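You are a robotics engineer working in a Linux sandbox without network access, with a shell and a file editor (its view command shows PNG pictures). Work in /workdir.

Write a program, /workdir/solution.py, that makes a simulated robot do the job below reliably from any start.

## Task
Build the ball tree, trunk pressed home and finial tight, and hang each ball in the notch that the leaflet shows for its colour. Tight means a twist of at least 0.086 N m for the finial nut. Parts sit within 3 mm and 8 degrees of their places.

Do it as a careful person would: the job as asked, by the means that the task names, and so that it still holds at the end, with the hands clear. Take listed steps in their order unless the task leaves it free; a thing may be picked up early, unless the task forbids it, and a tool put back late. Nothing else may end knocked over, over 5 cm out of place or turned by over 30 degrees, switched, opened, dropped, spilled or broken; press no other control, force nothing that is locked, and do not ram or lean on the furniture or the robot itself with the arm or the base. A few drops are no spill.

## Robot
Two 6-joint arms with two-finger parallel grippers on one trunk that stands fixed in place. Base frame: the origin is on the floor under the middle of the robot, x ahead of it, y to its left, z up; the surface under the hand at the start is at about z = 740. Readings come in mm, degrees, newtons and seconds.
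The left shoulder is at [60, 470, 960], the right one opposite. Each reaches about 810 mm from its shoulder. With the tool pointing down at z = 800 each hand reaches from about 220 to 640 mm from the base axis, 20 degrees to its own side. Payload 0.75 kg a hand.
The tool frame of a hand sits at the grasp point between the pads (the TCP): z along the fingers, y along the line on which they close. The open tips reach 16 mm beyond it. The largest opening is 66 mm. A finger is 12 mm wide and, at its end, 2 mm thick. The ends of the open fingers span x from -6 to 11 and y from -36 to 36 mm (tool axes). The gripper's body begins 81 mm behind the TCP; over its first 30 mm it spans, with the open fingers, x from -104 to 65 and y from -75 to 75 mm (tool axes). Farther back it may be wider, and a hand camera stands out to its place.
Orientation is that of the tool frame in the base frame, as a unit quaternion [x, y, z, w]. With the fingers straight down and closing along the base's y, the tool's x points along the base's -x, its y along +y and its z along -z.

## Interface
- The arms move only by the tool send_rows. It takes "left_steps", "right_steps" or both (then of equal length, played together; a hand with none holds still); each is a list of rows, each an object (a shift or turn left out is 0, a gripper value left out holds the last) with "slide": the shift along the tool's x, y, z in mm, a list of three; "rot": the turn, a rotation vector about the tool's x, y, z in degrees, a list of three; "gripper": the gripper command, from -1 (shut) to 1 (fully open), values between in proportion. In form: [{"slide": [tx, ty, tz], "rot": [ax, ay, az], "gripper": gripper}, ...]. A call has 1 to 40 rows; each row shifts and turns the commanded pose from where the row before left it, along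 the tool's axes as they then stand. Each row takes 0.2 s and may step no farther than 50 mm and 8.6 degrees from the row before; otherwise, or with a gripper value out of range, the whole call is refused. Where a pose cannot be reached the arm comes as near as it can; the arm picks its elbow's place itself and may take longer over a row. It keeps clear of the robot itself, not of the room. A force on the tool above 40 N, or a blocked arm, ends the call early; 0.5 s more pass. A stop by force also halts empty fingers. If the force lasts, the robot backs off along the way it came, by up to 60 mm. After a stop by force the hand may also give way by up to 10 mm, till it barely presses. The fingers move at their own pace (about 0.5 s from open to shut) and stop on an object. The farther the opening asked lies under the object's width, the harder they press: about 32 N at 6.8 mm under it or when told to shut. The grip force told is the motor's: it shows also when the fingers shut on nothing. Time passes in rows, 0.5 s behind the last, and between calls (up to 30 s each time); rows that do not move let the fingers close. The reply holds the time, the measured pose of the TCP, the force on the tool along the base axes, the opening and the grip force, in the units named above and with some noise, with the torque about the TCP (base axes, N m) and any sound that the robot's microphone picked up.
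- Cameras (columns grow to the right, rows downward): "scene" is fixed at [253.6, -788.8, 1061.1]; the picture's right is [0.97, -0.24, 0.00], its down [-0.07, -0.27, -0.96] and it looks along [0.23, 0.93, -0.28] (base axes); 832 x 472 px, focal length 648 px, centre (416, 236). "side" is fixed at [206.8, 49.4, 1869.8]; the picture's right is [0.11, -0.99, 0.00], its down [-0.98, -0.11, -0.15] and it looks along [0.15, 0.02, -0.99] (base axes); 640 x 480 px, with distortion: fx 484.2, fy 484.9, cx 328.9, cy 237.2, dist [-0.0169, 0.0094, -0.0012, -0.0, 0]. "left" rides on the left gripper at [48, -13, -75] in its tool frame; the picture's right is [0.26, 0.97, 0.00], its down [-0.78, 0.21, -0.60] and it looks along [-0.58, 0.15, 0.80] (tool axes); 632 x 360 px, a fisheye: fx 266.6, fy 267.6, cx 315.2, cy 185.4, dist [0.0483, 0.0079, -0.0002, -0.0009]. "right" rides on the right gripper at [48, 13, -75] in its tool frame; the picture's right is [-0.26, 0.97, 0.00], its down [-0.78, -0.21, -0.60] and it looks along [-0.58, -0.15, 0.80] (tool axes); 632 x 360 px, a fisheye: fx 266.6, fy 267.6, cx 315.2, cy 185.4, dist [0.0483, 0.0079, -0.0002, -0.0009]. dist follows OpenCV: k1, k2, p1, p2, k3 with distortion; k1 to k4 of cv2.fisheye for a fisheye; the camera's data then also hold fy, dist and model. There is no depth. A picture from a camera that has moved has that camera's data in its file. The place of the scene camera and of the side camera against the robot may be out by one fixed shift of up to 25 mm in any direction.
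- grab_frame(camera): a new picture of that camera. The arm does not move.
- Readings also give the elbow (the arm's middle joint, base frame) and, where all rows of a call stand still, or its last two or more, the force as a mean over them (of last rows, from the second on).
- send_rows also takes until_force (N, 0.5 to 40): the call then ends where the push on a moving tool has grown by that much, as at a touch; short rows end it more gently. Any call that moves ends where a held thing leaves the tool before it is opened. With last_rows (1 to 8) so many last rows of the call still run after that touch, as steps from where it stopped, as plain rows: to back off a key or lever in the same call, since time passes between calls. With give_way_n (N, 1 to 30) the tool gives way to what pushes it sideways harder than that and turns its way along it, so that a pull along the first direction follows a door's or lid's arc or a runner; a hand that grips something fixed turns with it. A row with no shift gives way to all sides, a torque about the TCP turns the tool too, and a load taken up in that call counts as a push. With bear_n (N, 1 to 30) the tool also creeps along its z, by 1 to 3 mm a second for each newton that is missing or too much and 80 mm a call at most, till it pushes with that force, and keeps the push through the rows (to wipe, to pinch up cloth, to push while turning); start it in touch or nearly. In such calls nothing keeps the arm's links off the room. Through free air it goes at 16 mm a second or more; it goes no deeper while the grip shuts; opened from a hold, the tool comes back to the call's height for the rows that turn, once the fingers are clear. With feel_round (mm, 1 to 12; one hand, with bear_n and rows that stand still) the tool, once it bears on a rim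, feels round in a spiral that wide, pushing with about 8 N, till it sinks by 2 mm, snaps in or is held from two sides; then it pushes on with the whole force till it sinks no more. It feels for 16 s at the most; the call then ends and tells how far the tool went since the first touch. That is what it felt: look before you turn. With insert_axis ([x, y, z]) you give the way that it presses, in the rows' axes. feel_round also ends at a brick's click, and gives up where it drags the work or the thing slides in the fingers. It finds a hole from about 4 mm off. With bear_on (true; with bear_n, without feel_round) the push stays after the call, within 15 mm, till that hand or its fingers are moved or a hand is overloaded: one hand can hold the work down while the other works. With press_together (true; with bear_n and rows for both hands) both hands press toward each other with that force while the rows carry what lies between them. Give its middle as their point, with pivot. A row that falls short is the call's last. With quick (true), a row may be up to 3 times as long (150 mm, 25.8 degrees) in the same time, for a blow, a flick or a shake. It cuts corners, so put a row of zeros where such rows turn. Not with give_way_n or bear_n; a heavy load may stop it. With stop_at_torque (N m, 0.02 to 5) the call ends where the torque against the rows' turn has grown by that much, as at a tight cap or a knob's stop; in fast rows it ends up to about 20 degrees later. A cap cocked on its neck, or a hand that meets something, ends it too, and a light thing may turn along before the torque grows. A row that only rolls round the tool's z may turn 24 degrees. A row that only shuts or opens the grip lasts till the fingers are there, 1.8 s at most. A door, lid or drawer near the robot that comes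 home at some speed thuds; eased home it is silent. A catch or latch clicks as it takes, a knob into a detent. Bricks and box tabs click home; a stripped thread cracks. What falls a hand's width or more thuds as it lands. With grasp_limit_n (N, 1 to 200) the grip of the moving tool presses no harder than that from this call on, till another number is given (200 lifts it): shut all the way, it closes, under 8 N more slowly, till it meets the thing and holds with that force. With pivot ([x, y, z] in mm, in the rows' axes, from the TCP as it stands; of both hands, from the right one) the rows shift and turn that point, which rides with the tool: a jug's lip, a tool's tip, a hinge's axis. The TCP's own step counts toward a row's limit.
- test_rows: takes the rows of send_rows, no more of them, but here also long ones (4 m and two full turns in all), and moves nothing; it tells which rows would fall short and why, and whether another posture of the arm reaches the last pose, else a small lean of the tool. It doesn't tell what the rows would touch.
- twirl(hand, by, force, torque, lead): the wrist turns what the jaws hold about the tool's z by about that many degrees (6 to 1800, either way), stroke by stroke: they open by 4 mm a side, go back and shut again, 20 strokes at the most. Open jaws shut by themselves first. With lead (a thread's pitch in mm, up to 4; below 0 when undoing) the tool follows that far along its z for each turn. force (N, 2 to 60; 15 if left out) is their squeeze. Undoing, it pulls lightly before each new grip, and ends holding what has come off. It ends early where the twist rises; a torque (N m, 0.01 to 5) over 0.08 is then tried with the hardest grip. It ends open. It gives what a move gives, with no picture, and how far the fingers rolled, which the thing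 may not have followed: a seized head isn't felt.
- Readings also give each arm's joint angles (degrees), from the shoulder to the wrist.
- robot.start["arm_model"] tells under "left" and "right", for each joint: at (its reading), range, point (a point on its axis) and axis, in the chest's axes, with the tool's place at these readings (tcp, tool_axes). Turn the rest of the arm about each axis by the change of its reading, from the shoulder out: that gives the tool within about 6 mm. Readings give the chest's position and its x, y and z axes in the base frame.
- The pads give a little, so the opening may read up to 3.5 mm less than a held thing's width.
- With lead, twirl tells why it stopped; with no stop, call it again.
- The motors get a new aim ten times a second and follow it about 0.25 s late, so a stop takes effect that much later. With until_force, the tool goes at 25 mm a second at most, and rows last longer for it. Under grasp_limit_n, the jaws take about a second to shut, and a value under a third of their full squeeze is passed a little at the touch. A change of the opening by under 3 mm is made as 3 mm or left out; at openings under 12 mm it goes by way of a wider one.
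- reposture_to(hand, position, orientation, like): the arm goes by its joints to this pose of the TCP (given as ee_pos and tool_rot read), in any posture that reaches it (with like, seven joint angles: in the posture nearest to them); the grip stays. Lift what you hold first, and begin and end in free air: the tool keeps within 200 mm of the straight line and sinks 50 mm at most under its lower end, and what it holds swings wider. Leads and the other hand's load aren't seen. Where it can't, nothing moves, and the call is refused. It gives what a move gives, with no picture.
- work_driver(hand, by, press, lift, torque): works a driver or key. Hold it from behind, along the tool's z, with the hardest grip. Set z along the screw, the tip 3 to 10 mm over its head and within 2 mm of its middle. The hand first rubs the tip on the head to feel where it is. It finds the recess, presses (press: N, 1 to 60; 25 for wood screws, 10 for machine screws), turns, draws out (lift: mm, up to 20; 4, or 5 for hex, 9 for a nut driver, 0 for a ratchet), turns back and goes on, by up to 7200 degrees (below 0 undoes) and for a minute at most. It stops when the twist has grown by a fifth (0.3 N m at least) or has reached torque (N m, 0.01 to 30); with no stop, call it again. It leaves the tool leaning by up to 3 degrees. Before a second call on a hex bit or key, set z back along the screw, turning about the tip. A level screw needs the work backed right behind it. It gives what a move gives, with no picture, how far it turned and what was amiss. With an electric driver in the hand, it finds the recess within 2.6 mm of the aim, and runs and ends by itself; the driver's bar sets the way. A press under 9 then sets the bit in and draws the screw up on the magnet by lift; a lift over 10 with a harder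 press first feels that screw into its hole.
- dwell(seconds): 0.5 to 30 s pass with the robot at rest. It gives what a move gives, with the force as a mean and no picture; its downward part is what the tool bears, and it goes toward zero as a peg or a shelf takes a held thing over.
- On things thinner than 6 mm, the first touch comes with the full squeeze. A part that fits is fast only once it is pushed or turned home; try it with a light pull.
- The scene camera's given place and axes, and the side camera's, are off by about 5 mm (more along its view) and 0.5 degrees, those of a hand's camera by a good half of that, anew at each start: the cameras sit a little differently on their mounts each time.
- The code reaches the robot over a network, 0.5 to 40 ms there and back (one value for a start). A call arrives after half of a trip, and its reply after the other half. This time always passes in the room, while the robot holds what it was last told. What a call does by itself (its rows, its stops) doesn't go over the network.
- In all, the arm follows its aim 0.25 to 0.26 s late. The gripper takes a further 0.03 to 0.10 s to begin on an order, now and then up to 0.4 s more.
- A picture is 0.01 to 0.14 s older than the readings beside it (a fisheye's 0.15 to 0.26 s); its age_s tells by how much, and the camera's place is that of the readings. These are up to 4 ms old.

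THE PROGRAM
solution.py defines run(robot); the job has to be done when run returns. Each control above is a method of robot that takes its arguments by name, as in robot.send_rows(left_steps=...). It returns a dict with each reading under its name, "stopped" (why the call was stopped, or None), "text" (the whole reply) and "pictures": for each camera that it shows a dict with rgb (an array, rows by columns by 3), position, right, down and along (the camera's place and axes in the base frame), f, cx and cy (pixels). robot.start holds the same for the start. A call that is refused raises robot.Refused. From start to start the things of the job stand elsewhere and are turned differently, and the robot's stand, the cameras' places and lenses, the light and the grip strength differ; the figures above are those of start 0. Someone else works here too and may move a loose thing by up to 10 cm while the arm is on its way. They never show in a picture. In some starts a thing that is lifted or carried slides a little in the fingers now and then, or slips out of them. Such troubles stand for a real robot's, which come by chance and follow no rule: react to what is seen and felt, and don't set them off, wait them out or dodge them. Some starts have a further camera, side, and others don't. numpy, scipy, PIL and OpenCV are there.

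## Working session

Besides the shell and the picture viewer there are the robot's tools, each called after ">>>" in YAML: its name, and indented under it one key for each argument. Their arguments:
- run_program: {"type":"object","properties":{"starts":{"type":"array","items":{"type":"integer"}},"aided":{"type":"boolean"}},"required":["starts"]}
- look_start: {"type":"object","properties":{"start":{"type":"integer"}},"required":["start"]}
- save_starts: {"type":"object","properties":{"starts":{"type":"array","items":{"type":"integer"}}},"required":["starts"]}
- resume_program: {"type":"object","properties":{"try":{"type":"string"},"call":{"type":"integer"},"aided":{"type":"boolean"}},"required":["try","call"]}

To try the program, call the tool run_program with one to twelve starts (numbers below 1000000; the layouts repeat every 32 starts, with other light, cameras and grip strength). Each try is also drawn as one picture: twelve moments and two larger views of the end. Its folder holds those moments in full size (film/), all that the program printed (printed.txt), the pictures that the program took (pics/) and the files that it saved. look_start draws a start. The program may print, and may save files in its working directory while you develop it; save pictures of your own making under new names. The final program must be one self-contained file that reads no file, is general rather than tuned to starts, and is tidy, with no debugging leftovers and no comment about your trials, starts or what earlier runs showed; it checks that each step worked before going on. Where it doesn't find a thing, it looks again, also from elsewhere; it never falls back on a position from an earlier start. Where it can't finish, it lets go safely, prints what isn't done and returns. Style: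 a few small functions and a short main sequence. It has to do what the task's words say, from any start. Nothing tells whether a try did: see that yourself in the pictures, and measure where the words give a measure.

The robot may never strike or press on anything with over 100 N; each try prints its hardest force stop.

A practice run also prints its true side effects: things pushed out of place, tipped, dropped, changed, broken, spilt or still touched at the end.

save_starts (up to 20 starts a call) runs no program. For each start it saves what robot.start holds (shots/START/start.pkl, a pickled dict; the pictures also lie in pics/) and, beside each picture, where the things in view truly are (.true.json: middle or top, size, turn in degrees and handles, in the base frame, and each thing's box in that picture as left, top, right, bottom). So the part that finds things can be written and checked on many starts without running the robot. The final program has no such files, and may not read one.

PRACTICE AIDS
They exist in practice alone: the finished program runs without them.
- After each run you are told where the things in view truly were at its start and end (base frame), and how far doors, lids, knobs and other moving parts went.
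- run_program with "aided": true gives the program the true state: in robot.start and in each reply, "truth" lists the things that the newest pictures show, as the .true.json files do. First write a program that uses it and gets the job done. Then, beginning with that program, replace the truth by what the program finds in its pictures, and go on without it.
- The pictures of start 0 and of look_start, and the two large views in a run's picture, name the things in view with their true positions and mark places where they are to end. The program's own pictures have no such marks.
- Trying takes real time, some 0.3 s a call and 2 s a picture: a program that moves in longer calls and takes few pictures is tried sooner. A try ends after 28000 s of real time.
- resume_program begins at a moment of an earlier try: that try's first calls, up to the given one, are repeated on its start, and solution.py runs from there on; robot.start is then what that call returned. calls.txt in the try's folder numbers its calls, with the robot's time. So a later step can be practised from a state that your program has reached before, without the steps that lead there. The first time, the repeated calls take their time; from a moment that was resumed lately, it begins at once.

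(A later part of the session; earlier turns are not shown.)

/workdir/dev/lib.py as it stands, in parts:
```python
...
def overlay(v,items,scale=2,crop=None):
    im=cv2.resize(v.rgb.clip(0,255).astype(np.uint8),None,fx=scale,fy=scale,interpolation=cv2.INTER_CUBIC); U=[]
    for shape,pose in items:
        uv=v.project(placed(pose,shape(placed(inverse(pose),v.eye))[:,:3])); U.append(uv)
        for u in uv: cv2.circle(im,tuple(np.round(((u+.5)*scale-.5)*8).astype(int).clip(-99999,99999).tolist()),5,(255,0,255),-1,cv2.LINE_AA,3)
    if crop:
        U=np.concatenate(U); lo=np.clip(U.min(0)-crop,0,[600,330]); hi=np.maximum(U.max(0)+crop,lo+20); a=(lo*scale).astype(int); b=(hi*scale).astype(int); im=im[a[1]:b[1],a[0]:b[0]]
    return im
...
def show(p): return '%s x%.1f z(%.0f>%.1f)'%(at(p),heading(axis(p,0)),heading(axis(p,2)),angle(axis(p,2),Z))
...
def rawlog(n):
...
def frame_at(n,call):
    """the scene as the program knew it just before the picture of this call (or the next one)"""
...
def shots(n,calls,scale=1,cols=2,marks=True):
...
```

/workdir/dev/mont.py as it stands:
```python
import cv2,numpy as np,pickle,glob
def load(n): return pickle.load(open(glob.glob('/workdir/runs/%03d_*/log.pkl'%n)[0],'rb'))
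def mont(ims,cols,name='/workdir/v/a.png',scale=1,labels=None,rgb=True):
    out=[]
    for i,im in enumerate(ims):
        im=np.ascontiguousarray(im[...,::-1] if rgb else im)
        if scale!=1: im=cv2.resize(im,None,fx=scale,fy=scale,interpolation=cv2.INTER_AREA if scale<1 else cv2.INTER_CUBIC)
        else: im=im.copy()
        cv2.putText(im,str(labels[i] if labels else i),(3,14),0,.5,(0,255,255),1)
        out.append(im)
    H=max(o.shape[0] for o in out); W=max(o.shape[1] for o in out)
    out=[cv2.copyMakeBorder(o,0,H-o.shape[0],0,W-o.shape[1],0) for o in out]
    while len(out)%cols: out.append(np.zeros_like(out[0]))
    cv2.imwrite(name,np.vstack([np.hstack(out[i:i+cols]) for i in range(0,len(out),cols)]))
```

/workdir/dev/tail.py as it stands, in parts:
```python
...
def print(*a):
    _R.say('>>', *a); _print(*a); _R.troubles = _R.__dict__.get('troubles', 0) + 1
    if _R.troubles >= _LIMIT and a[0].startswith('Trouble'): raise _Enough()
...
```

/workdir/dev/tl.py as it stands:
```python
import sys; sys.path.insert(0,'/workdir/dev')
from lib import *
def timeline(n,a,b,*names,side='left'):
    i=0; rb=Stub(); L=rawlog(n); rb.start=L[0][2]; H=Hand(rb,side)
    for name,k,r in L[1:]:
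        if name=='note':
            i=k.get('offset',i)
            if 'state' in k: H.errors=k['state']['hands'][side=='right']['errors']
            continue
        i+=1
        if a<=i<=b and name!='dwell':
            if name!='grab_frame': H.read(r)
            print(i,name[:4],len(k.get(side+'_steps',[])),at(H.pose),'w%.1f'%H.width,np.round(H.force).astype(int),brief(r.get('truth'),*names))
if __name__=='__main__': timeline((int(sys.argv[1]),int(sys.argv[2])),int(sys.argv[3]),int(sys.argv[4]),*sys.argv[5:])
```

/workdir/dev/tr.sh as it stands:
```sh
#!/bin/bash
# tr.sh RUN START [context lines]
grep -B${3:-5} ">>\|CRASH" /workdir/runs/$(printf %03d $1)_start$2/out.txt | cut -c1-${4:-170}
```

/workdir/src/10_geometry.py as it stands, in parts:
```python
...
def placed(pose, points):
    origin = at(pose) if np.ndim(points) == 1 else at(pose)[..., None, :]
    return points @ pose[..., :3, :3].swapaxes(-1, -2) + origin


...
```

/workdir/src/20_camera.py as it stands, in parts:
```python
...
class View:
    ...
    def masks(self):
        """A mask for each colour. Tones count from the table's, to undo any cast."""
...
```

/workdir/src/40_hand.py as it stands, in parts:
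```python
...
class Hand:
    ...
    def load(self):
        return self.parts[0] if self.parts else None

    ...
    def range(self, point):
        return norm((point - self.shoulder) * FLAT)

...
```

```bash
cd /workdir; sed -n 354,411p runs/034_start17/out.txt | cut -c1-190; sed -n 429,520p runs/034_start17/out.txt | cut -c1-170
```

```text
[1201 1779s] BRING cream ball cpu193
[1208 1801s]    locate cream ball 0.86 [ 279.3 -223.5  752.1] x77 z(4>104)
[1208 1801s]    share 0.89
[1208 1801s]   examined cream ball true-5+1-0 y-103 t103
[1208 1801s]  PICK cream ball right SPHERE_GRIPS cost109 lean37>53 to board [214.3 -72.7 816.9] x-61 z(164>14)
[1211 1812s]    sight cream ball 0.92/1.0 0.92/1.0 [-0.2 -0.2 -1. ] 1.7deg 
[1218 1820s]    creep [ 0.1  0.4 -0.5] n6 [1.  0.6 2.1] 
[1222 1824s]    load 0.82 max0.92/16 [ 0.6  1.1 -0.7] 1.9deg w40.3 true-4+1-0 y-103 t103
[1222 1824s]   picked true-4+1-0 y-103 t103
[1222 1824s]  PUT cream ball right SPHERE_GRIPS cost85 lean38>52 to board [215.3 -70.3 816.9] x-76 z(150>14)
[1227 1837s]    load 0.48 max0.52/16 [ 0.2 -1.  -0.2] 0.5deg w40.3 true-4+2-0 y105 t14
[1230 1839s]    load 0.48 max0.48/16 [ 0.4 -0.2  0. ] 0.3deg w40.3 true-5+2-1 y105 t13
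[1233 1842s]    load 0.52 max0.53/16 [-0.2  0.3  0.1] 0.3deg w40.3 true-4+2+0 y105 t13
[1233 1842s]    sight board 1.00/0.1 1.00/0.1 [-0.8 -1.7  0.2] 0.7deg 
[1233 1842s]    aimed 1.00/55 [-0.4 -0.8  0.4] yaw-1.0 dy -1 -1 -0
[1239 1848s]    creep [-0.1 -0.3  0.1] n5 [1.5 0.8 1.3] 
[1245 1853s]    creep [ 0.4 -0.3 -0.6] n6 [ 2.7  2.  -0.3] 
[1256 1877s]    locate cream ball 0.52 [211.7 -72.8 804.6] x-93 z(175>18)
[1256 1877s]    share 0.67
[1256 1877s]   examined cream ball true-5+2+11 y104 t15
[1256 1877s]  PICK cream ball left SPHERE_GRIPS cost86 lean28>40 to block [355.3 517.4 825.9] x136 z(47>5)
[1260 1891s]    sight cream ball 0.40/1.0 0.40/1.0 [ 1.5 -0.1 -1.1] 2.9deg 
[1271 1903s]    creep [ 3.5 -0.9  4.1] n10 [-4.9  8.3  2.3] STUCK
[1283 1915s]    load 0.09 max0.14/71 [0. 0. 0.] 0.0deg w38.0 true-20+8+13 y98 t49
[1283 1915s]   picked true-20+8+13 y98 t49
[1283 1915s]  PUT cream ball left SPHERE_GRIPS cost47 lean30>40 to block [355.3 517.4 825.9] x136 z(47>5)
[1288 1928s]    load 0.07 max0.14/71 [0. 0. 0.] 0.0deg w37.8 true+7+2+16 y-23 t45
[1291 1931s]    load 0.07 max0.13/71 [0. 0. 0.] 0.0deg w37.8 true+6+2+17 y-23 t45
[1294 1934s]    load 0.07 max0.15/71 [0. 0. 0.] 0.0deg w37.8 true+7+3+16 y-24 t45
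[1294 1934s]    sight block 0.78/0.5 0.78/0.5 [-1.  -0.4 -0.6] 0.4deg 
[1294 1934s]    aimed nan/0 [-1.1 -0.4 -0.6] yaw0.3 dy -1 -1 -0
[1303 1945s]    creep [-0.2 -0.2  0.1] n5 [-2.9  0.7  1.7] 
[1309 1950s]    creep [-0.4  0.9  0.2] n6 [ 0.3 -1.   1.9] 
[1319 1966s]    locate cream ball 0.49 [396.3 549.8 791.5] x121 z(25>84)
[1319 1966s]    share 0.90
[1319 1966s]   examined cream ball true-9-6+5 y-67 t56
[1319 1966s]  PICK cream ball left SPHERE_GRIPS cost27 lean13>13 to table [401.6 240.3 791.5] x1 z(-95>84)
[1323 1981s]    sight cream ball 0.43/1.0 0.42/1.0 [-1.1  1.1 -0.6] 1.9deg 
[1330 1988s]    creep [ 0.2  0.1 -0. ] n6 [0.3 1.2 2.8] 
[1334 1993s]    load 0.13 max0.36/71 [-8.4  2.4 24.8] 52.2deg w45.1 true-6-1+12 y-75 t72
[1334 1993s]   picked true-6-1+12 y-75 t72
[1334 1993s] PUT_BACK  cpu217
[1343 2003s]    creep [ 0.2 -0.1  0.4] n8 [1.4 0.  2.4] 
[1352 2022s]    locate cream ball 0.58 [404.7 547.9 795.5] x117 z(14>78)
[1352 2022s]    share 0.86
[1352 2022s]   examined cream ball true-8-2+1 y-75 t71
[1352 2022s]  PICK cream ball left SPHERE_GRIPS cost36 lean23>23 to table [384.6 201.7 795.5] x-18 z(-121>78)
[1355 2035s]    sight cream ball 0.51/1.0 0.50/1.0 [-0.6 -0.3  0.3] 0.3deg 
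[1362 2043s]    creep [ 1.2 -0.1 -0.2] n6 [-3.4 -0.5  2.9] 
[1370 2051s]    load 0.22 max0.38/71 [0. 0. 0.] 0.0deg w40.5 true-8-2+1 y-76 t71
[1370 2051s]   picked true-8-2+1 y-76 t71
[1370 2051s]  PUT cream ball left SPHERE_GRIPS cost16 lean22>22 to table [399.1 189.  795.8] x102 z(-1>78)
[1373 2062s]    load 0.40 max0.56/71 [-20.4  -1.8  30.6] 69.0deg w40.5 true-4-1+12 y-90 t72
[1374 2067s] STOP stopped in row 13 (left hand): the force on the tool passed its limit at 40 N (the readings are from after the stop); the commanded pose is now the measured one [-0.6, 0.5,
[1374 2067s] >> Trouble: the left hand was stopped.
[1374 2067s] PUT_BACK  cpu227
[1384 2080s] STOP stopped in row 2 (left hand): the force on the tool passed its limit at 42 N (the readings are from after the stop); the commanded pose is now the measured one [-1.6, -2.0,
[1384 2080s] >> Trouble: the left hand was stopped.
[1453 2147s] MOVE_TREE  cpu231
[1460 2167s]    locate base 0.35 [443.8 536.4 767.3] x6 z(176>1)
[1460 2167s]    sight base 0.54/0.8 0.49/0.8 [0. 0. 0.] 0.1deg 
[1460 2167s]    found base [-50.   31.7  -0.3] 43.0deg true-8-1+1 y-162 t0
[1460 2167s]   examined base true-8-1+1 y-162 t0
[1460 2167s]  PICK base left TREE_GRIPS cost66 lean0>0 to table [495. 505. 768.] x-115 z(0>0)
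[1463 2180s]    sight base 0.46/0.9 0.46/0.8 [ 0.1 -0.6  1.3] 0.6deg 
[1469 2187s]    creep [ 0.3 -0.3  0. ] n5 [ 0.9 -0.7  1.2] 
[1477 2194s]    load 0.45 max0.46/16 [ 0.4 -0.3  0.5] 0.2deg w39.1 true-8+0-0 y-162 t1
[1477 2194s]   picked true-8+0-0 y-162 t1
[1477 2194s]  PUT base left TREE_GRIPS cost65 lean1>1 to table [495. 505. 768.] x-115 z(0>0)
[1480 2200s]    load 0.43 max0.44/16 [0.2 0.1 0.8] 0.3deg w39.1 true-8-0+1 y-112 t0
[1484 2205s]    creep [ 0.3 -0.1 -0.2] n3 [ 0.4 -0.8 -8.3] 
[1493 2213s]    creep [0.  0.6 2. ] n9 [ -6.7   0.5 -11.3] STUCK
[1503 2229s]    locate base 0.48 [494.2 505.3 767.7] x73 z(60>1)
[1503 2229s]    sight base 0.60/0.9 0.59/1.0 [-0. -0. -0.] 0.2deg 
[1503 2229s]    found base [-0.8 -0.1  0.2] 0.1deg true-8+0-0 y-112 t0
[1503 2229s]   examined base true-8+0-0 y-112 t0
[1503 2229s] BRING yellow ball cpu248
[1509 2245s]    locate yellow ball 0.70 [516.9 269.2 808.9] x-1 z(107>1)
[1509 2245s]    share 0.82
[1509 2245s]   examined yellow ball true-7+1+0 y0 t0
[1509 2245s]  PICK yellow ball left RING_GRIPS cost10 lean1>0 to arm [382.8 554.5 905. ] x-24 z(51>0)
[1512 2252s]    sight yellow ball 0.55/1.0 0.54/1.0 [ 0.3 -0.3 -1.1] 1.1deg 
[1519 2259s]    creep [ 0.8  0.9 -0.1] n6 [ 0.9 -0.3  1.6] 
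[1524 2266s]    load 0.73 max0.76/16 [-0.1 -0.1 -0.2] 0.9deg w29.8 true-7+1+1 y0 t2
[1524 2266s]   picked true-7+1+1 y0 t2
[1524 2266s]  PUT yellow ball left RING_GRIPS cost9 lean0>1 to arm [382.8 554.5 905. ] x-24 z(51>0)
[1529 2278s]    load 0.61 max0.61/16 [-0.1  0.  -0.1] 0.3deg w29.8 true-8-0+1 y-22 t1
[1532 2281s]    load 0.61 max0.61/16 [-0.2 -0.   0.1] 0.2deg w29.8 true-9-0+2 y-23 t1
[1535 2283s]    load 0.63 max0.65/16 [ 0.1  0.  -0.4] 0.1deg w29.8 true-9+0+1 y-22 t1
[1535 2283s]    sight arm 0.54/0.6 0.54/0.4 [ 0.   0.1 -0.3] 0.2deg 
[1535 2283s]    aimed 0.51/73 [-0.   0.3 -0.3] yaw-0.1 dy -4 +0 -0
[1541 2291s]    creep [ 0.  -0.4  0.3] n5 [-4.7 -1.2 -0.7] 
[1544 2294s]    creep [-0.4  0.  -0.5] n3 [-4.3 -0.8 -0.9] 
[1547 2296s]    creep [-0.6  0.3  0.3] n3 [0.7 1.8 1.7] 
[1557 2310s]    locate base 0.32 [494.  504.9 767.4] x15 z(62>0)
[1557 2310s]    sight base 0.62/0.8 0.43/0.8 0.37/1.0 [-0.  0.  0.] 0.2deg 
[1557 2310s]    found base [-0.1  0.7  0.4] 0.2deg true-8-0-0 y-112 t0
[1557 2310s]    entry 0.49 [ 1.  -0.3  0.4]
[1557 2310s]    share 0.82
[1557 2310s]    locate cream ball 0.37 [354.5 520.4 815. ] x-143 z(48>9)
[1557 2310s]    share 0.56
[1557 2310s]   examined yellow ball true-9-0+1 y-23 t2
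[1557 2310s] BRING yellow ball cpu263
[1564 2335s]    locate yellow ball 0.63 [ 493.4 -161.3  809.5] x58 z(-111>1)
[1564 2335s]    share 0.70
[1564 2335s]   examined yellow ball true-6+2-1 y59 t0
[1564 2335s]  PICK yellow ball right RING_GRIPS cost39 lean8>7 to board [223.2 -76.1 818.5] x179 z(-168>0)
[1567 2347s]    sight yellow ball 0.75/1.0 0.75/1.0 [ 1.   1.  -1.7] 1.0deg 
[1574 2355s]    creep [-0.4  0.  -0.3] n6 [-5.8 -3.5  0.5] 
[1578 2360s]    load 0.69 max0.71/16 [ 0.7  0.2 -0.9] 0.7deg w29.2 true-6+2+1 y59 t0
[1578 2360s]   picked true-6+2+1 y59 t0
[1578 2360s]  PUT yellow ball right RING_GRIPS cost38 lean8>7 to board [223.2 -76.1 818.5] x179 z(-168>0)
[1582 2369s]    load 0.78 max0.79/16 [ 0.3 -0.5 -0.8] 0.2deg w29.2 true-5+2+1 y180 t0
[1585 2372s]    load 0.76 max0.76/16 [-0.1 -0.5  0.2] 0.4deg w29.2 true-5+1-0 y180 t0
[1588 2375s]    load 0.83 max0.83/16 [0.1 0.3 0.2] 0.5deg w29.2 true-5+1+0 y180 t0
[1588 2375s]    sight board 1.00/0.2 1.00/0.2 [-0.5 -7.  -0.3] 3.5deg 
[1588 2375s]    aimed 1.00/45 [ -2.6 -13.   -0.4] yaw3.2 dy -4 +0 +0
[1594 2382s]    creep [0.2 1.2 0.3] n5 [-2.2 -4.2  0.1] 
[1600 2387s]    creep [-0.   0.3 -0.3] n6 [1.  2.6 1. ] 
[1612 2414s]    locate yellow ball 0.57 [217.3 -87.5 814.2] x7 z(-144>9)
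[1612 2414s]    share 0.75
[1612 2414s]   examined yellow ball true-6-3+3 y-176 t1
[1612 2414s]  PICK yellow ball left RING_GRIPS cost30 lean18>27 to arm [605.3 456.3 905.1] x156 z(77>0)
[1615 2418s]    sight yellow ball 0.72/1.0 0.72/1.0 [ 0.7 -1.5  1.2] 7.1deg 
[1621 2426s]    creep [-0.1 -0.1  0.6] n5 [ 0.2 -0.9  1.9] 
[1625 2431s]    load 0.75 max0.80/16 [ 0.4  0.6 -2.7] 0.6deg w27.9 true-5+0-0 y-176 t1
[1625 2431s]   picked true-5+0-0 y-176 t1
[1625 2431s]  PUT yellow ball left RING_GRIPS cost20 lean25>26 to arm [605.3 456.3 905.1] x156 z(77>0)
[1629 2441s]    load 0.57 max0.63/16 [-0.1 -0.6 -0.5] 1.3deg w27.9 true-8+0+1 y-25 t1
[1632 2444s]    load 0.70 max0.71/16 [ 0.2 -0.  -0.4] 0.5deg w27.9 true-9+1+1 y-25 t1
[1635 2447s]    load 0.16 max0.68/16 [ 0.6 -0.2  0.3] 14.4deg w27.9 true-9+1+1 y-27 t15
[1635 2447s]    sight arm 0.54/0.0 0.00/0.0 0.00/0.0 0.00/0.0 0.53/0.1 [-0.8 -0.3  0.1] 0.3deg 
[1635 2447s]    aimed 0.51/42 [-0.9 -0.4 -0.3] yaw-0.0 dy -12 -8 -8
[1642 2456s]    creep [-0.5  0.  -0. ] n5 [ 9.6 -1.5  0. ] 
[1645 2459s]    creep [ 0.1 -1.4 -0.3] n3 [ 8.7 -1.8  0.1] 
[1649 2462s]    creep [-0.6 -1.7 -0.2] n4 [ 5.2 -1.7  2.6] 
[1659 2478s]    locate base 0.69 [499.5 511.3 767.5] x58 z(67>0)
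[1659 2478s]    sight base 0.60/0.6 0.80/0.5 [-0. -0. -0.] 0.6deg 
[1659 2478s]    found base [ 6.6  5.  -0.7] 11.5deg true-7+0+0 y-104 t0
[1659 2478s]    entry 0.15 [1.4 0.9 5.7]
[1659 2478s]    share 0.00
[1659 2478s] >> Trouble: the yellow ball is not where it was.
[1659 2478s] END cpu286
```

```bash
cd /workdir; cat > /tmp/a.py <<'E'
import sys; sys.path.insert(0,'/workdir/dev')
from lib import *
shots(34,[(17,1253),(17,1256),(17,1260),(17,1283),(17,1319),(17,1352),(17,1370),(17,1373)],1,2)
E
python3 /tmp/a.py; python3 - <<'E'
import json,collections
T=json.load(open('/workdir/truth0.json'))
for s in range(32):
    b=[t for t in T[str(s)] if t['name'].endswith(' ball')]
    print(s,' '.join('%s%s(%d,%d)'%(t['name'][0],'L' if t['tilt']>45 else 'B' if t['centre'][2]>787 else 'T',t['centre'][0],t['centre'][1]) for t in b), [ (t['name'][:4],int(t['centre'][0]),int(t['centre'][1])) for t in T[str(s)] if t['name'] in('tree base','ball board')])
E
```

```text
0 rL(347,-317) rT(592,-234) cL(530,30) cL(318,-234) bT(443,-19) bT(606,5) yT(722,119) yT(643,-120) [('tree', 445, 133), ('ball', 463, -112)]
1 rT(454,-176) rT(615,-146) cT(566,69) cT(381,175) bB(296,-21) bT(601,-14) yL(365,-287) yL(344,-183) [('tree', 543, 203), ('ball', 399, -54)]
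2 rT(282,164) rT(464,-162) cT(252,-175) cT(384,-163) bL(505,120) bT(570,153) yT(586,321) yT(562,35) [('tree', 431, 263), ('ball', 371, -14)]
3 rT(361,71) rT(345,-34) cT(543,-114) cT(269,-3) bT(313,-428) bT(396,-352) yT(535,-196) yT(462,-65) [('tree', 479, 58), ('ball', 370, -260)]
4 rT(405,101) rT(481,123) cL(625,-36) cT(360,-141) bT(538,-118) bT(564,158) yT(464,-114) yB(386,-46) [('tree', 509, 309), ('ball', 420, -10)]
5 rT(287,361) rT(613,286) cT(516,-145) cT(440,-153) bL(629,-62) bT(467,126) yL(313,-134) yT(365,153) [('tree', 452, 287), ('ball', 412, -1)]
6 rT(296,266) rT(620,-122) cT(467,69) cT(401,-214) bT(366,137) bT(616,77) yT(292,94) yT(486,-230) [('tree', 535, 219), ('ball', 420, -60)]
7 rT(274,90) rT(569,-101) cT(468,175) cT(298,-326) bT(329,163) bT(547,35) yT(283,19) yT(482,-324) [('tree', 401, 39), ('ball', 370, -160)]
8 rT(339,140) rT(482,151) cT(505,58) cT(366,70) bT(567,-46) bT(281,57) yT(574,131) yT(370,-176) [('tree', 330, 265), ('ball', 370, -60)]
9 rL(358,-244) rT(567,-77) cT(403,-48) cT(332,-265) bT(248,-299) bT(475,-8) yT(318,-42) yT(557,-263) [('tree', 488, 136), ('ball', 370, -160)]
10 rL(367,129) rT(498,102) cT(305,270) cT(404,221) bT(508,11) bT(286,115) yT(365,-141) yT(233,236) [('tree', 548, 292), ('ball', 320, -10)]
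11 rT(406,-80) rT(503,250) cT(564,88) cT(514,-127) bT(265,194) bT(542,172) yT(336,164) yT(555,-60) [('tree', 316, 349), ('ball', 370, 40)]
12 rT(374,-203) rT(353,-132) cB(461,-86) cT(491,-232) bT(389,237) bT(355,87) yT(357,156) yL(641,-20) [('tree', 529, 180), ('ball', 432, -49)]
13 rL(625,-61) rT(469,-181) cT(596,224) cL(301,-200) bT(603,-154) bT(386,-181) yT(305,45) yT(522,39) [('tree', 409, 213), ('ball', 420, -60)]
14 rT(598,151) rT(505,59) cT(419,45) cL(454,-206) bT(349,-185) bT(576,-44) yL(251,-201) yT(241,142) [('tree', 452, 200), ('ball', 349, -61)]
15 rT(540,212) rT(460,133) cL(373,88) cT(305,-186) bT(260,65) bT(455,-174) yT(471,218) yT(633,132) [('tree', 323, 207), ('ball', 358, -51)]
16 rT(255,141) rT(420,48) cT(365,241) cT(421,-183) bB(332,-26) bT(551,-99) yL(555,49) yT(308,-209) [('tree', 556, 222), ('ball', 370, -60)]
17 rT(281,-254) rT(244,59) cL(248,-224) cB(218,-146) bT(311,70) bT(453,23) yT(510,270) yT(488,-159) [('tree', 367, 217), ('ball', 320, -110)]
18 rT(441,-116) rT(633,-135) cB(457,-50) cT(303,-144) bT(298,189) bT(464,132) yT(650,125) yT(385,259) [('tree', 537, 295), ('ball', 420, -10)]
19 rT(332,57) rT(340,-291) cT(594,-133) cT(424,131) bT(484,217) bT(497,-227) yT(593,58) yT(564,-259) [('tree', 612, 205), ('ball', 420, -110)]
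20 rT(363,98) rT(378,-162) cT(439,92) cT(595,232) bT(452,-132) bT(542,-142) yT(580,135) yT(349,165) [('tree', 420, 293), ('ball', 470, -10)]
21 rT(260,-389) rT(240,10) cT(413,-120) cT(358,12) bT(340,-113) bT(569,-245) yT(462,-399) yT(550,-147) [('tree', 494, 63), ('ball', 370, -260)]
22 rB(270,-44) rT(408,-148) cT(549,80) cT(323,-177) bT(566,151) bT(281,102) yT(498,-148) yT(387,131) [('tree', 404, 278), ('ball', 370, -10)]
23 rT(325,101) rT(535,-240) cL(308,-286) cT(477,-28) bL(434,-291) bL(222,-272) yT(545,-79) yT(250,72) [('tree', 472, 110), ('ball', 349, -148)]
24 rT(289,-86) rT(641,-15) cT(536,106) cT(397,-5) bL(424,-361) bT(387,-110) yT(317,-4) yT(457,-88) [('tree', 374, 138), ('ball', 457, -221)]
25 rT(546,-14) rT(408,-310) cL(439,-24) cT(350,-33) bT(257,114) bT(262,-22) yT(484,-303) yT(296,-298) [('tree', 405, 110), ('ball', 370, -160)]
26 rT(535,155) rT(553,38) cT(359,125) cT(395,-209) bL(451,-192) bT(399,47) yT(257,64) yT(280,-234) [('tree', 402, 259), ('ball', 370, -60)]
27 rT(343,220) rT(285,-169) cT(266,46) cT(541,17) bT(480,-208) bT(391,-145) yL(587,-106) yT(295,133) [('tree', 532, 188), ('ball', 370, -60)]
28 rT(264,75) rT(414,74) cT(342,24) cT(435,-1) bT(461,-242) bT(566,-147) yT(627,188) yT(528,81) [('tree', 346, 209), ('ball', 370, -110)]
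29 rT(531,69) rT(627,-129) cT(365,-245) cT(529,-192) bT(327,168) bT(440,-209) yT(623,72) yT(387,84) [('tree', 477, 232), ('ball', 420, -60)]
30 rT(461,114) rT(626,-78) cT(592,-206) cT(391,-155) bT(302,160) bT(487,-184) yT(566,80) yT(309,52) [('tree', 498, 283), ('ball', 420, -60)]
31 rT(487,236) rT(560,158) cT(607,-191) cT(411,-287) bT(488,-1) bT(619,-77) yT(468,117) yT(323,42) [('tree', 351, 200), ('ball', 420, -110)]
```

View /workdir/v/a.png

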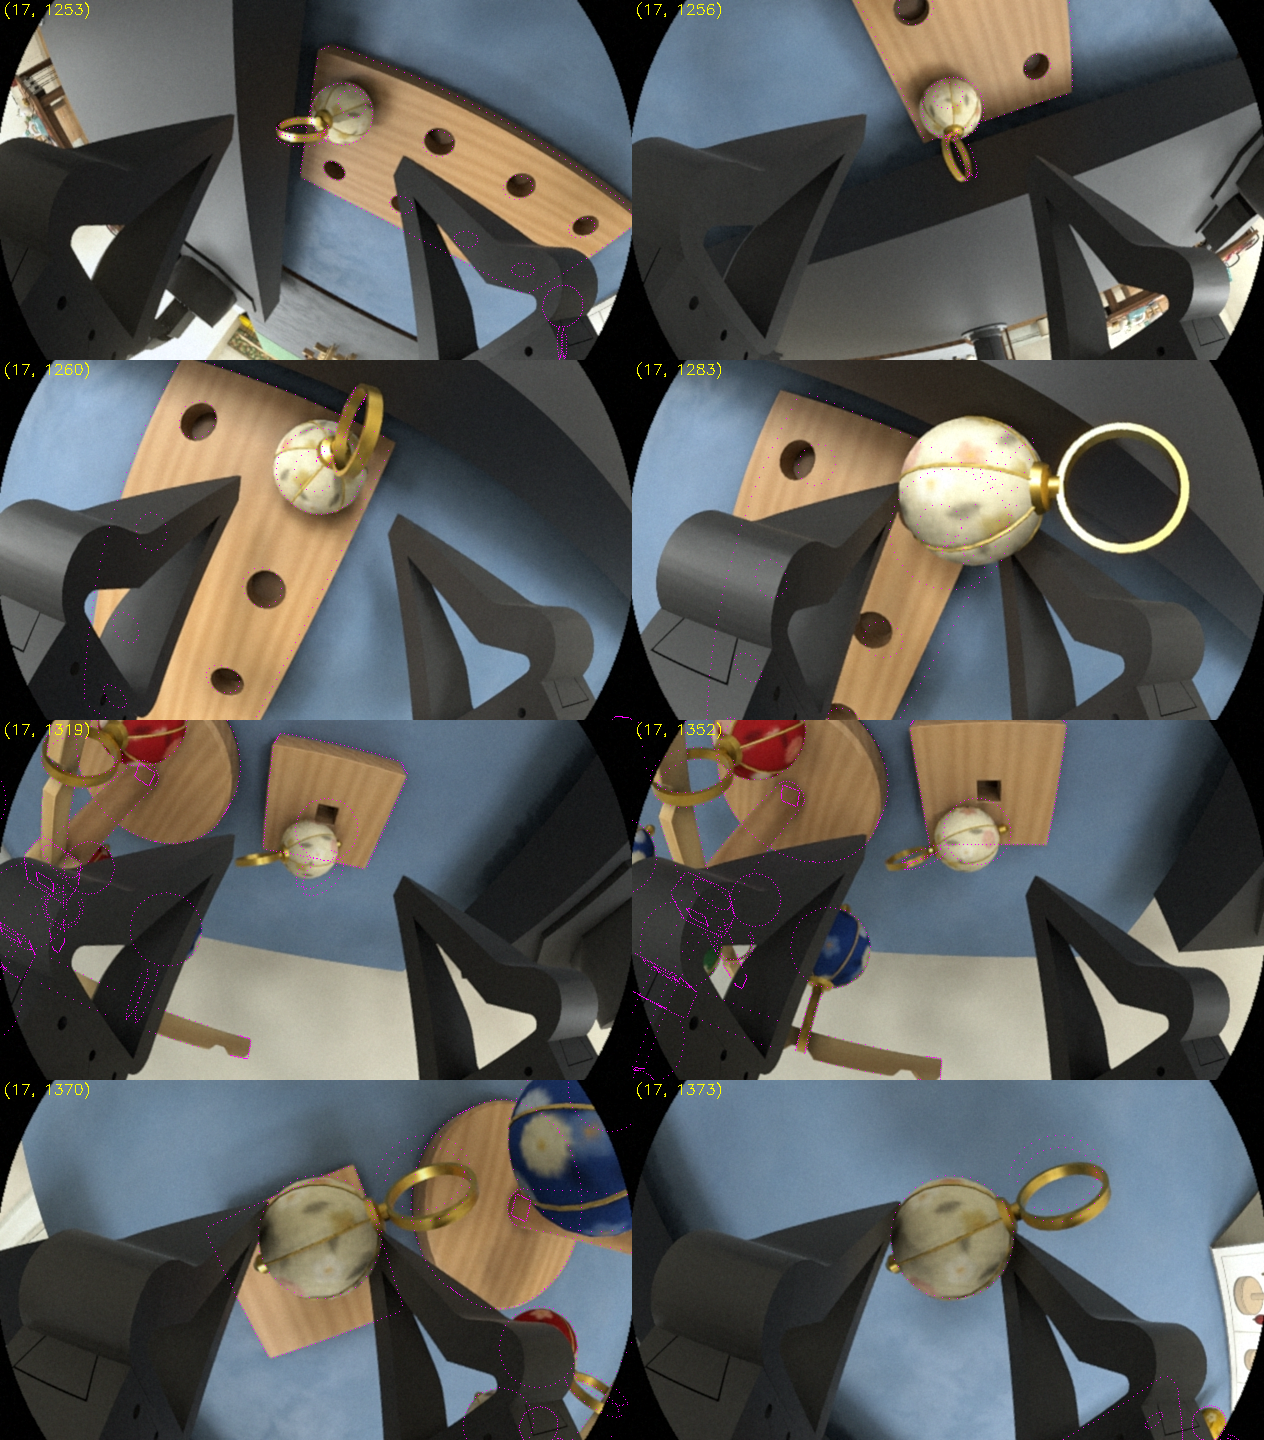

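```bash
cd /workdir; cat dev/reex.py | head -40; cat > /tmp/a.py <<'E'
import sys; sys.path.insert(0,'/workdir/dev')
from lib import *
ims=[]
for c in (1283,1334,1370,1373):
    sc,v=frame_at((34,17),c); h=v.hand; L=h.load
    ims.append(cv2.resize(overlay(v,[(ball_outline,L.pose)],3,45),(420,360)))
    hid=(v.hidden*255).astype(np.uint8); 
    ims.append(cv2.resize(np.dstack([hid,v.masks['brass'],v.masks['table']])[40:260,200:520],(420,360)))
    print(c,h.width,placed(L.local,L.kind.middle),show(L.local))
mont(ims,4)
E
python3 /tmp/a.py
```

```text
"""re-runs the perception of logged examines"""
import sys; sys.path.insert(0,'/workdir/dev')
from lib import *
def pair(n,c):
    sc,v2=frame_at(n,c); L=[l for l in rawlog(n)[1:] if l[0]!='note']
    c1=max(i for i in range(1,c) if L[i-1][0]=='grab_frame'); _,v1=frame_at(n,c1); return sc,[v1,v2]
def err(t,T):
    c=placed(t.pose,Z*{'base':-14,'trunk':90,'finial':3.5}.get(t.kind.name,-27 if t.kind in BALL_KINDS else 0))
    u=min([u for u in T if {'arm':'notched','trunk':'tree trunk'}.get(t.kind.name,t.kind.name) in u['name']],key=lambda u:norm(u['centre']-c)); return u,u['centre']-c
if __name__=='__main__':
  for s in eval(sys.argv[2]):
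    n=(int(sys.argv[1]),s); lines=open(rundir(n)+'/out.txt').read().split('\n')
    for k,l in enumerate(lines):
        if 'locate' in l and ' ball' in l and ('examined' in lines[k+1] or 'Trouble' in lines[k+1]):
            c=int(l.split()[0][1:]); name=' '.join(l.split()[3:5]); sc,V=pair(n,c); pos=np.array(l.split('[')[2].split(']')[0].split(),float)
            t=min([t for t in sc.things if t.kind.name==name and not t.holder],key=lambda t:norm(at(t.pose)-pos)); t0=time.time(); ok=refit(sc,V,t); u,e=err(t,V[1].truth)
            print(s,c,name[:4],ok,'share%.2f'%colour_share(V,t.kind,t.middle),e.round(),'tilt %d/%d'%(t.tilt,u['tilt']),'z%d'%t.middle[2],'old d%.0f'%norm(at(t.pose)-pos),'%.1fs'%(time.time()-t0))
1283 38.0 [-0.9  0.   6.7] [ 27.4  -0.2 -21.7] x-78.9 z(-0>135.1)
1334 45.1 [3.3 0.  6.3] [33.7 25.7 10.8] x-44.2 z(40>83.6)
1370 40.5 [3.9 0.  6.9] [34.5 25.8  6.9] x-49.9 z(40>90.0)
1373 40.5 [3.9 0.  6.9] [34.5 25.8  6.9] x-49.9 z(40>90.0)
```

View /workdir/v/a.png

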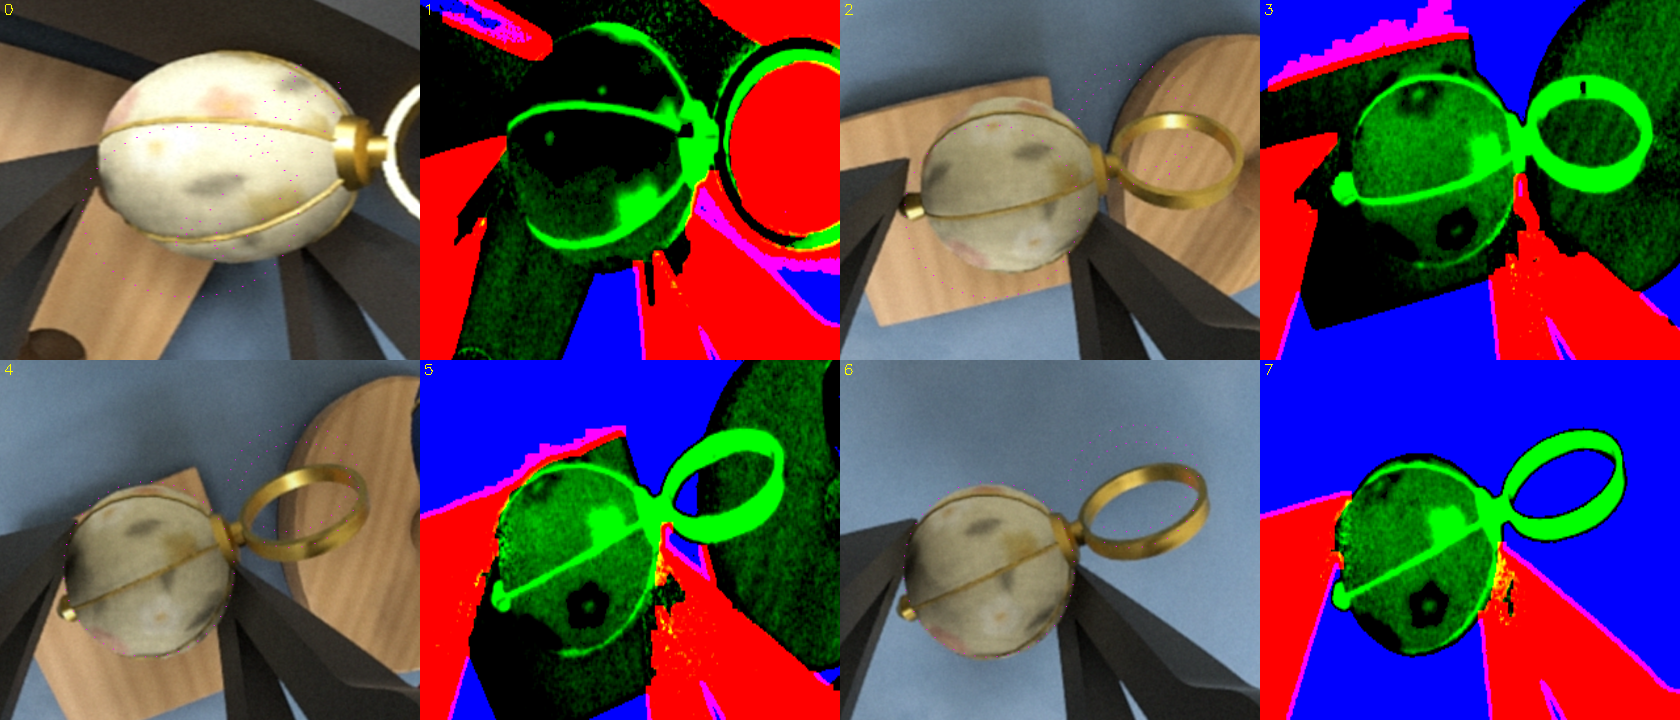

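```bash
cd /workdir; python3 dev/tl.py 34 17 1370 1397 "cream" | cut -c1-200; python3 - <<'E'
import sys; sys.path.insert(0,'/workdir/dev')
from lib import *
L=[l for l in rawlog((34,17))[1:] if l[0]!='note']
for c in (1374,1375,1384):
    n,k,r=L[c-1]; print(c,n,[ (np.round(x['slide'],1).tolist(),np.round(x['rot'],1).tolist()) for x in k.get('left_steps',[])][:14]); print(r['text'][:900])
E
```

```text
1370 grab 0 [ 340.4  107.3 1001.8] w65.9 [0 0 0] cream ball [370 539 823] y-76 t71; cream ball [420 403 833] y56 t3
1371 send 32 [357.3 187.4 825.5] w40.5 [ 0 -2  1] cream ball [367 190 823] y-90 t72; cream ball [420 403 833] y56 t3
1373 grab 0 [357.3 187.4 825.5] w40.5 [ 0 -2  1] cream ball [367 190 823] y-90 t72; cream ball [420 403 833] y56 t3
1374 send 13 [346.6 171.5 843.4] w40.5 [-1  0  2] cream ball [351 167 854] y-53 t49; cream ball [420 403 833] y56 t3
1375 send 21 [365.4 524.3 822.6] w40.5 [ 3 -5 -3] cream ball [373 530 822] y-77 t72; cream ball [367 545 856] y25 t61
1376 send 3 [366.4 525.6 818.7] w40.5 [-1 -6  6] cream ball [374 531 818] y-78 t71; cream ball [366 545 854] y28 t60
1377 send 2 [366.4 529.1 814.7] w40.5 [ 0 -7  6] cream ball [374 535 814] y-78 t71; cream ball [366 547 851] y29 t56
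1378 send 2 [366.5 529.7 812.4] w40.5 [ 1 -8  9] cream ball [374 535 811] y-78 t70; cream ball [366 547 850] y30 t54
1379 send 1 [366.6 529.7 811. ] w40.5 [ 0 -9 14] cream ball [374 535 811] y-78 t70; cream ball [367 547 849] y31 t53
1380 send 1 [366.6 530.4 809.9] w40.5 [ -2 -10  20] cream ball [374 536 810] y-78 t70; cream ball [366 547 848] y31 t53
1381 send 1 [365.6 531.2 809.3] w40.5 [ -4 -11  23] cream ball [373 536 809] y-78 t70; cream ball [365 548 848] y32 t52
1382 send 1 [365.1 531.8 808.5] w40.5 [ -6 -13  28] cream ball [372 537 808] y-78 t69; cream ball [364 548 848] y32 t52
1383 send 1 [363.9 532.6 807.8] w40.5 [ -7 -12  31] cream ball [371 538 808] y-78 t69; cream ball [363 548 847] y33 t52
1384 send 2 [366.  531.2 810.3] w40.5 [-2 -2 10] cream ball [374 536 810] y-79 t69; cream ball [366 547 849] y33 t51
1385 send 5 [362.9 531.4 821.5] w40.5 [  2  -1 -12] cream ball [370 538 820] y-77 t72; cream ball [367 548 859] y29 t55
1386 send 5 [365.8 531.3 819. ] w40.5 [ 2 -3  4] cream ball [373 537 818] y-77 t70; cream ball [368 549 855] y21 t57
1387 send 1 [364.8 531.2 817. ] w40.5 [ 3 -3  3] cream ball [372 537 816] y-77 t70; cream ball [366 549 853] y22 t57
1388 send 1 [364.6 531.3 814. ] w40.5 [ 2 -5  4] cream ball [372 537 813] y-77 t70; cream ball [365 549 851] y27 t55
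1389 send 1 [364.8 531.5 812.4] w40.5 [ 1 -5 11] cream ball [372 537 812] y-77 t70; cream ball [365 548 850] y29 t55
1390 send 1 [364.7 531.6 811.2] w40.5 [-2 -7 17] cream ball [372 537 811] y-77 t70; cream ball [364 548 849] y29 t54
1391 send 1 [364.9 531.9 810.5] w40.5 [-3 -8 21] cream ball [372 537 810] y-77 t70; cream ball [364 548 849] y30 t54
1392 send 1 [365.2 532.3 810. ] w40.5 [-7 -8 28] cream ball [372 538 810] y-77 t69; cream ball [364 548 849] y30 t54
1393 send 1 [365.2 532.7 809.3] w40.5 [ -8 -10  33] cream ball [372 538 809] y-77 t69; cream ball [364 549 848] y30 t54
1394 send 1 [365.2 533.  809.1] w40.5 [-10 -10  36] cream ball [372 538 809] y-77 t69; cream ball [364 549 848] y30 t54
1395 send 1 [366.1 532.9 812. ] w40.5 [-4 -1 11] cream ball [374 538 812] y-77 t69; cream ball [365 548 851] y31 t55
1396 send 5 [363.3 531.  821.6] w40.5 [  3  -1 -12] cream ball [371 537 820] y-77 t72; cream ball [365 547 859] y29 t59
1397 send 5 [365.7 530.7 819.4] w40.5 [ 2 -3  3] cream ball [373 537 819] y-77 t70; cream ball [365 547 856] y27 t59
1374 send_rows [([-1.6, -0.9, 0.9], [-0.1, 6.2, 0.5]), ([1.1, 4.2, -2.7], [-0.9, 5.8, -0.3]), ([0.3, -0.5, 0.6], [-0.2, 6.0, 0.0]), ([0.2, -0.5, 0.5], [-0.2, 5.9, 0.0]), ([0.1, -0.4, 0.3], [-0.2, 5.9, 0.0]), ([0.0, -0.4, 0.2], [-0.2, 5.9, 0.0]), ([-0.0, -0.3, 0.1], [-0.2, 5.9, 0.0]), ([-0.1, -0.3, -0.0], [-0.2, 5.9, 0.1]), ([-0.1, -0.2, -0.2], [-0.2, 5.9, 0.1]), ([-0.2, -0.2, -0.3], [-0.2, 5.9, 0.1]), ([-0.2, -0.1, -0.4], [-0.2, 5.9, 0.1]), ([-0.2, -0.1, -0.4], [-0.2, 5.8, 0.1]), ([0.0, 0.0, -0.0], [-0.0, -0.0, 0.0])]
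time: 2067.4
left_ee_pos: [344.1, 187.3, 844.4]
left_tool_rot: [0.706, 0.222, 0.612, -0.277]
left_contact_force: [-0.6, 0.5, 2.0]
left_torque: [-0.19, 0.43, -0.23]
left_grip_width: 40.5
left_grasp_force: 17.9
left_joint angles: [71.9, 49.3, 0.0, 96.1, -67.2, 98.6, -38.6]
left_elbow: [143.1, 216.9, 1109.8]
left hand out of reach, approached as far as the arm can: row 12 (row 12: the arm would meet the robot's body; short by 0.0 mm and 5.0 degrees)
right_ee_pos: [309.2, -509.5, 1085.9]
right_tool_rot: [0.075, 0.997, 0.016, -0.006]
right_contact_force: [0.0, -0.1, -0.3]
right_torque: [0.0, -0.02, -0.03]
right_grip_width: 58.4
right_grasp_force: 0.1
right_joint angles: [-10.4, -19.5, 0.0, 105.1, 1.8, 95.3, -1.6]
right_elbow: [17.0, -461.9, 1263.1]
left joints allow a turn about the tool's z of: [130.0, -210.0]
chest position: [0.0, 0.1, 959.9]
chest axes: [[1.0, 0.0, 0.0], [0.0, 1.0, 0.0], [
1375 send_rows [([15.2, 1.1, -0.6], [0.1, -0.3, -1.5]), ([-0.6, -7.0, 28.5], [3.1, -4.3, 2.7]), ([0.5, -7.8, 27.3], [2.8, -4.4, 2.3]), ([1.4, -8.6, 26.0], [2.5, -4.6, 1.9]), ([2.2, -9.3, 24.6], [2.2, -4.6, 1.6]), ([2.9, -10.1, 23.2], [1.8, -4.7, 1.2]), ([3.4, -10.7, 21.6], [1.4, -4.7, 0.9]), ([3.9, -11.3, 20.1], [1.1, -4.7, 0.5]), ([4.2, -11.8, 18.4], [0.7, -4.6, 0.2]), ([4.5, -12.3, 16.8], [0.3, -4.4, -0.1]), ([4.7, -12.6, 15.1], [-0.0, -4.3, -0.4]), ([4.8, -12.8, 13.4], [-0.4, -4.0, -0.7]), ([4.9, -13.0, 11.8], [-0.7, -3.8, -0.9]), ([5.0, -13.0, 10.2], [-1.0, -3.5, -1.2])]
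time: 2072.4
left_ee_pos: [354.3, 529.1, 820.6]
left_tool_rot: [0.866, 0.471, 0.121, -0.118]
left_contact_force: [3.4, -5.0, -3.1]
left_mean force: [3.08, -5.09, -2.91]
left_torque: [0.2, 0.02, -0.08]
left_grip_width: 40.5
left_grasp_force: 18.4
left_joint angles: [0.9, 7.2, 0.0, 136.3, -33.4, 35.6, -94.8]
left_elbow: [156.0, 467.8, 1250.0]
right_ee_pos: [309.2, -509.5, 1085.9]
right_tool_rot: [0.075, 0.997, 0.016, -0.006]
right_contact_force: [-0.3, -1.1, 0.0]
right_mean force: [-0.15, 0.09, -0.08]
right_torque: [0.0, 0.03, -0.02]
right_grip_width: 58.4
right_grasp_force: 0.1
right_joint angles: [-10.4, -19.5, 0.0, 105.1, 1.8, 95.3, -1.6]
right_elbow: [17.0, -461.9, 1263.1]
left joints allow a turn about the tool's z of: [80.0, -270.0]
chest position: [0.0, -0.0, 959.9]
chest axes: [[1.0, 0.0, 0.0], [0.0, 1.0, 0.0001], [0.0, -0.0001, 1.0]]
stops so far: 1, the hardest at 40 N
1384 send_rows [([1.4, 1.9, 0.4], [-0.0, 0.0, -0.0]), ([1.4, 1.9, 0.4], [-0.0, -0.0, -0.0])]
time: 2080.4
left_ee_pos: [355.3, 537.7, 808.5]
left_tool_rot: [0.872, 0.455, 0.147, -0.105]
left_contact_force: [-1.6, -2.0, 9.9]
left_torque: [-0.21, 0.55, 0.05]
left_grip_width: 40.5
left_grasp_force: 18.3
left_joint angles: [-1.0, 8.3, 0.0, 139.3, -41.1, 28.6, -90.0]
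left_elbow: [162.0, 472.1, 1248.1]
right_ee_pos: [309.2, -509.5, 1085.9]
right_tool_rot: [0.076, 0.997, 0.016, -0.006]
right_contact_force: [0.6, -0.5, 0.2]
right_torque: [-0.02, -0.02, -0.02]
right_grip_width: 58.4
right_grasp_force: 0.1
right_joint angles: [-10.4, -19.5, 0.0, 105.1, 1.8, 95.3, -1.6]
right_elbow: [17.0, -461.9, 1263.1]
left joints allow a turn about the tool's z of: [80.0, -260.0]
chest position: [-0.0, -0.2, 959.9]
chest axes: [[1.0, 0.0, 0.0001], [0.0, 1.0, 0.0003], [-0.0001, -0.0003, 1.0]]
stops so far: 2, the hardest at 42 N
stopped in row 2 (left hand): the force on the tool passed its limit at 42 
```

```bash
cd /workdir; dev/tr.sh 34 0 7 170 | head -120
```

```text
[224 387s]    sight arm 0.95/0.8 0.94/0.8 [ 0.3 -0.  -0.9] 0.6deg 
[230 394s]    creep [ 0.1 -0.2  0.3] n5 [ 1.2 -1.1  1.4] 
[236 400s]    load 0.87 max0.87/16 [-1.1  0.7  2.7] 1.3deg w25.0 true-6-5+4 y-4 t1
[236 400s]   picked true-6-5+4 y-4 t1
[236 400s]  PUT arm left HUB_GRIPS cost4 lean0>1 to base [449.5 138.5 871.6] x179 z(33>1)
[237 405s] STOP stopped in row 13 (left hand): the held thing left the tool; the commanded pose is now the measured one [-2.9, 1.5, -1.5] [0.1, 0.6, 0.3]
[237 405s] SOUND thud
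[237 405s] >> Trouble: the left hand was stopped.
[239 407s] >> Trouble: the left hand cannot reach there.
--
[1240 1882s]    entry 0.32 [58.7 -0.4  9.9]
[1240 1882s]    share 0.72
[1240 1882s]   examined red ball true+1+2-10 y55 t2
[1240 1882s]  PICK red ball left RING_GRIPS cost23 lean13>14 to arm [426.6 292.7 859.5] x-144 z(15>1)
[1243 1899s]    sight red ball 0.86/0.1 0.93/0.4 [ 0.1 -0.9 -1.8] 0.3deg 
[1249 1907s]    creep [ 0.2 -0.8  0.2] n5 [-0.1 -1.1  2.8] 
[1251 1911s] STOP stopped in row 5 (left hand): the held thing left the tool; the commanded pose is now the measured one [-0.7, 0.1, 0.9] [-0.1, 0.8, -0.3]
[1251 1911s] >> Trouble: the left hand was stopped.
--
[1260 1928s]    entry 0.24 [56.3  2.4 13.2]
[1260 1928s]    share 0.47
[1260 1928s]   examined red ball true-3-1-13 y58 t1
[1260 1928s]  PICK red ball left RING_GRIPS cost25 lean26>26 to arm [426.3 292.5 859.4] x-144 z(19>1)
[1263 1939s]    sight red ball 0.59/0.9 0.82/1.0 [-0.4  0.7  0.3] 0.4deg 
[1270 1948s]    creep [0.4 0.8 0.1] n6 [-3.6  2.4 -1.1] 
[1272 1953s] STOP stopped in row 5 (left hand): the held thing left the tool; the commanded pose is now the measured one [0.4, 0.3, 0.1] [0.2, -1.0, -0.5]
[1272 1953s] >> Trouble: the left hand was stopped.
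--
[1281 1967s]  PICK red ball left RING_GRIPS cost49 lean35>33 to arm [426.9 291.  859. ] x-143 z(7>0)
[1284 1979s]    sight red ball 0.59/0.8 0.87/0.7 [-1.5  3.  -0.3] 1.2deg 
[1291 1988s]    creep [-0.1  0.6 -0.4] n6 [ 6.1 -4.9 -1.2] 
[1296 1994s]    load 0.06 max0.48/71 [3.9 0.3 6.7] 70.0deg w30.1 true-9+14-13 y79 t28
[1296 1994s]   picked true-9+14-13 y79 t28
[1296 1994s] PUT_BACK  cpu218
[1297 1998s] STOP stopped in row 7 (left hand): the held thing left the tool; the commanded pose is now the measured one [-2.8, 1.8, -0.4] [0.7, 0.0, 0.1]
[1297 1998s] >> Trouble: the left hand was stopped.
--
[1838 2885s]    entry 0.47 [0.1 0.3 0.6]
[1838 2885s]    share 0.68
[1838 2885s]   examined cream ball true-4-4+2 y10 t3
[1838 2885s] BRING yellow ball cpu328
[1844 2906s]    locate yellow ball 0.76 [727.  123.5 807. ] x173 z(12>0)
[1844 2906s]    share 0.77
[1844 2906s]   examined yellow ball true-5-5+2 y-9 t0
[1844 2906s] >> Trouble: the hands cannot get at the yellow ball.
[1851 2920s]    locate yellow ball 0.74 [727.5 123.6 806.7] x169 z(128>1)
[1851 2920s]    share 0.78
[1851 2920s]   examined yellow ball true-6-4+2 y-9 t0
[1851 2920s] >> Trouble: the hands cannot get at the yellow ball.
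[1858 2936s]    locate yellow ball 0.79 [727.4 123.7 806.8] x-8 z(150>0)
[1858 2936s]    share 0.80
[1858 2936s]   examined yellow ball true-6-5+2 y-9 t0
[1858 2936s] >> Trouble: the hands cannot get at the yellow ball.
```

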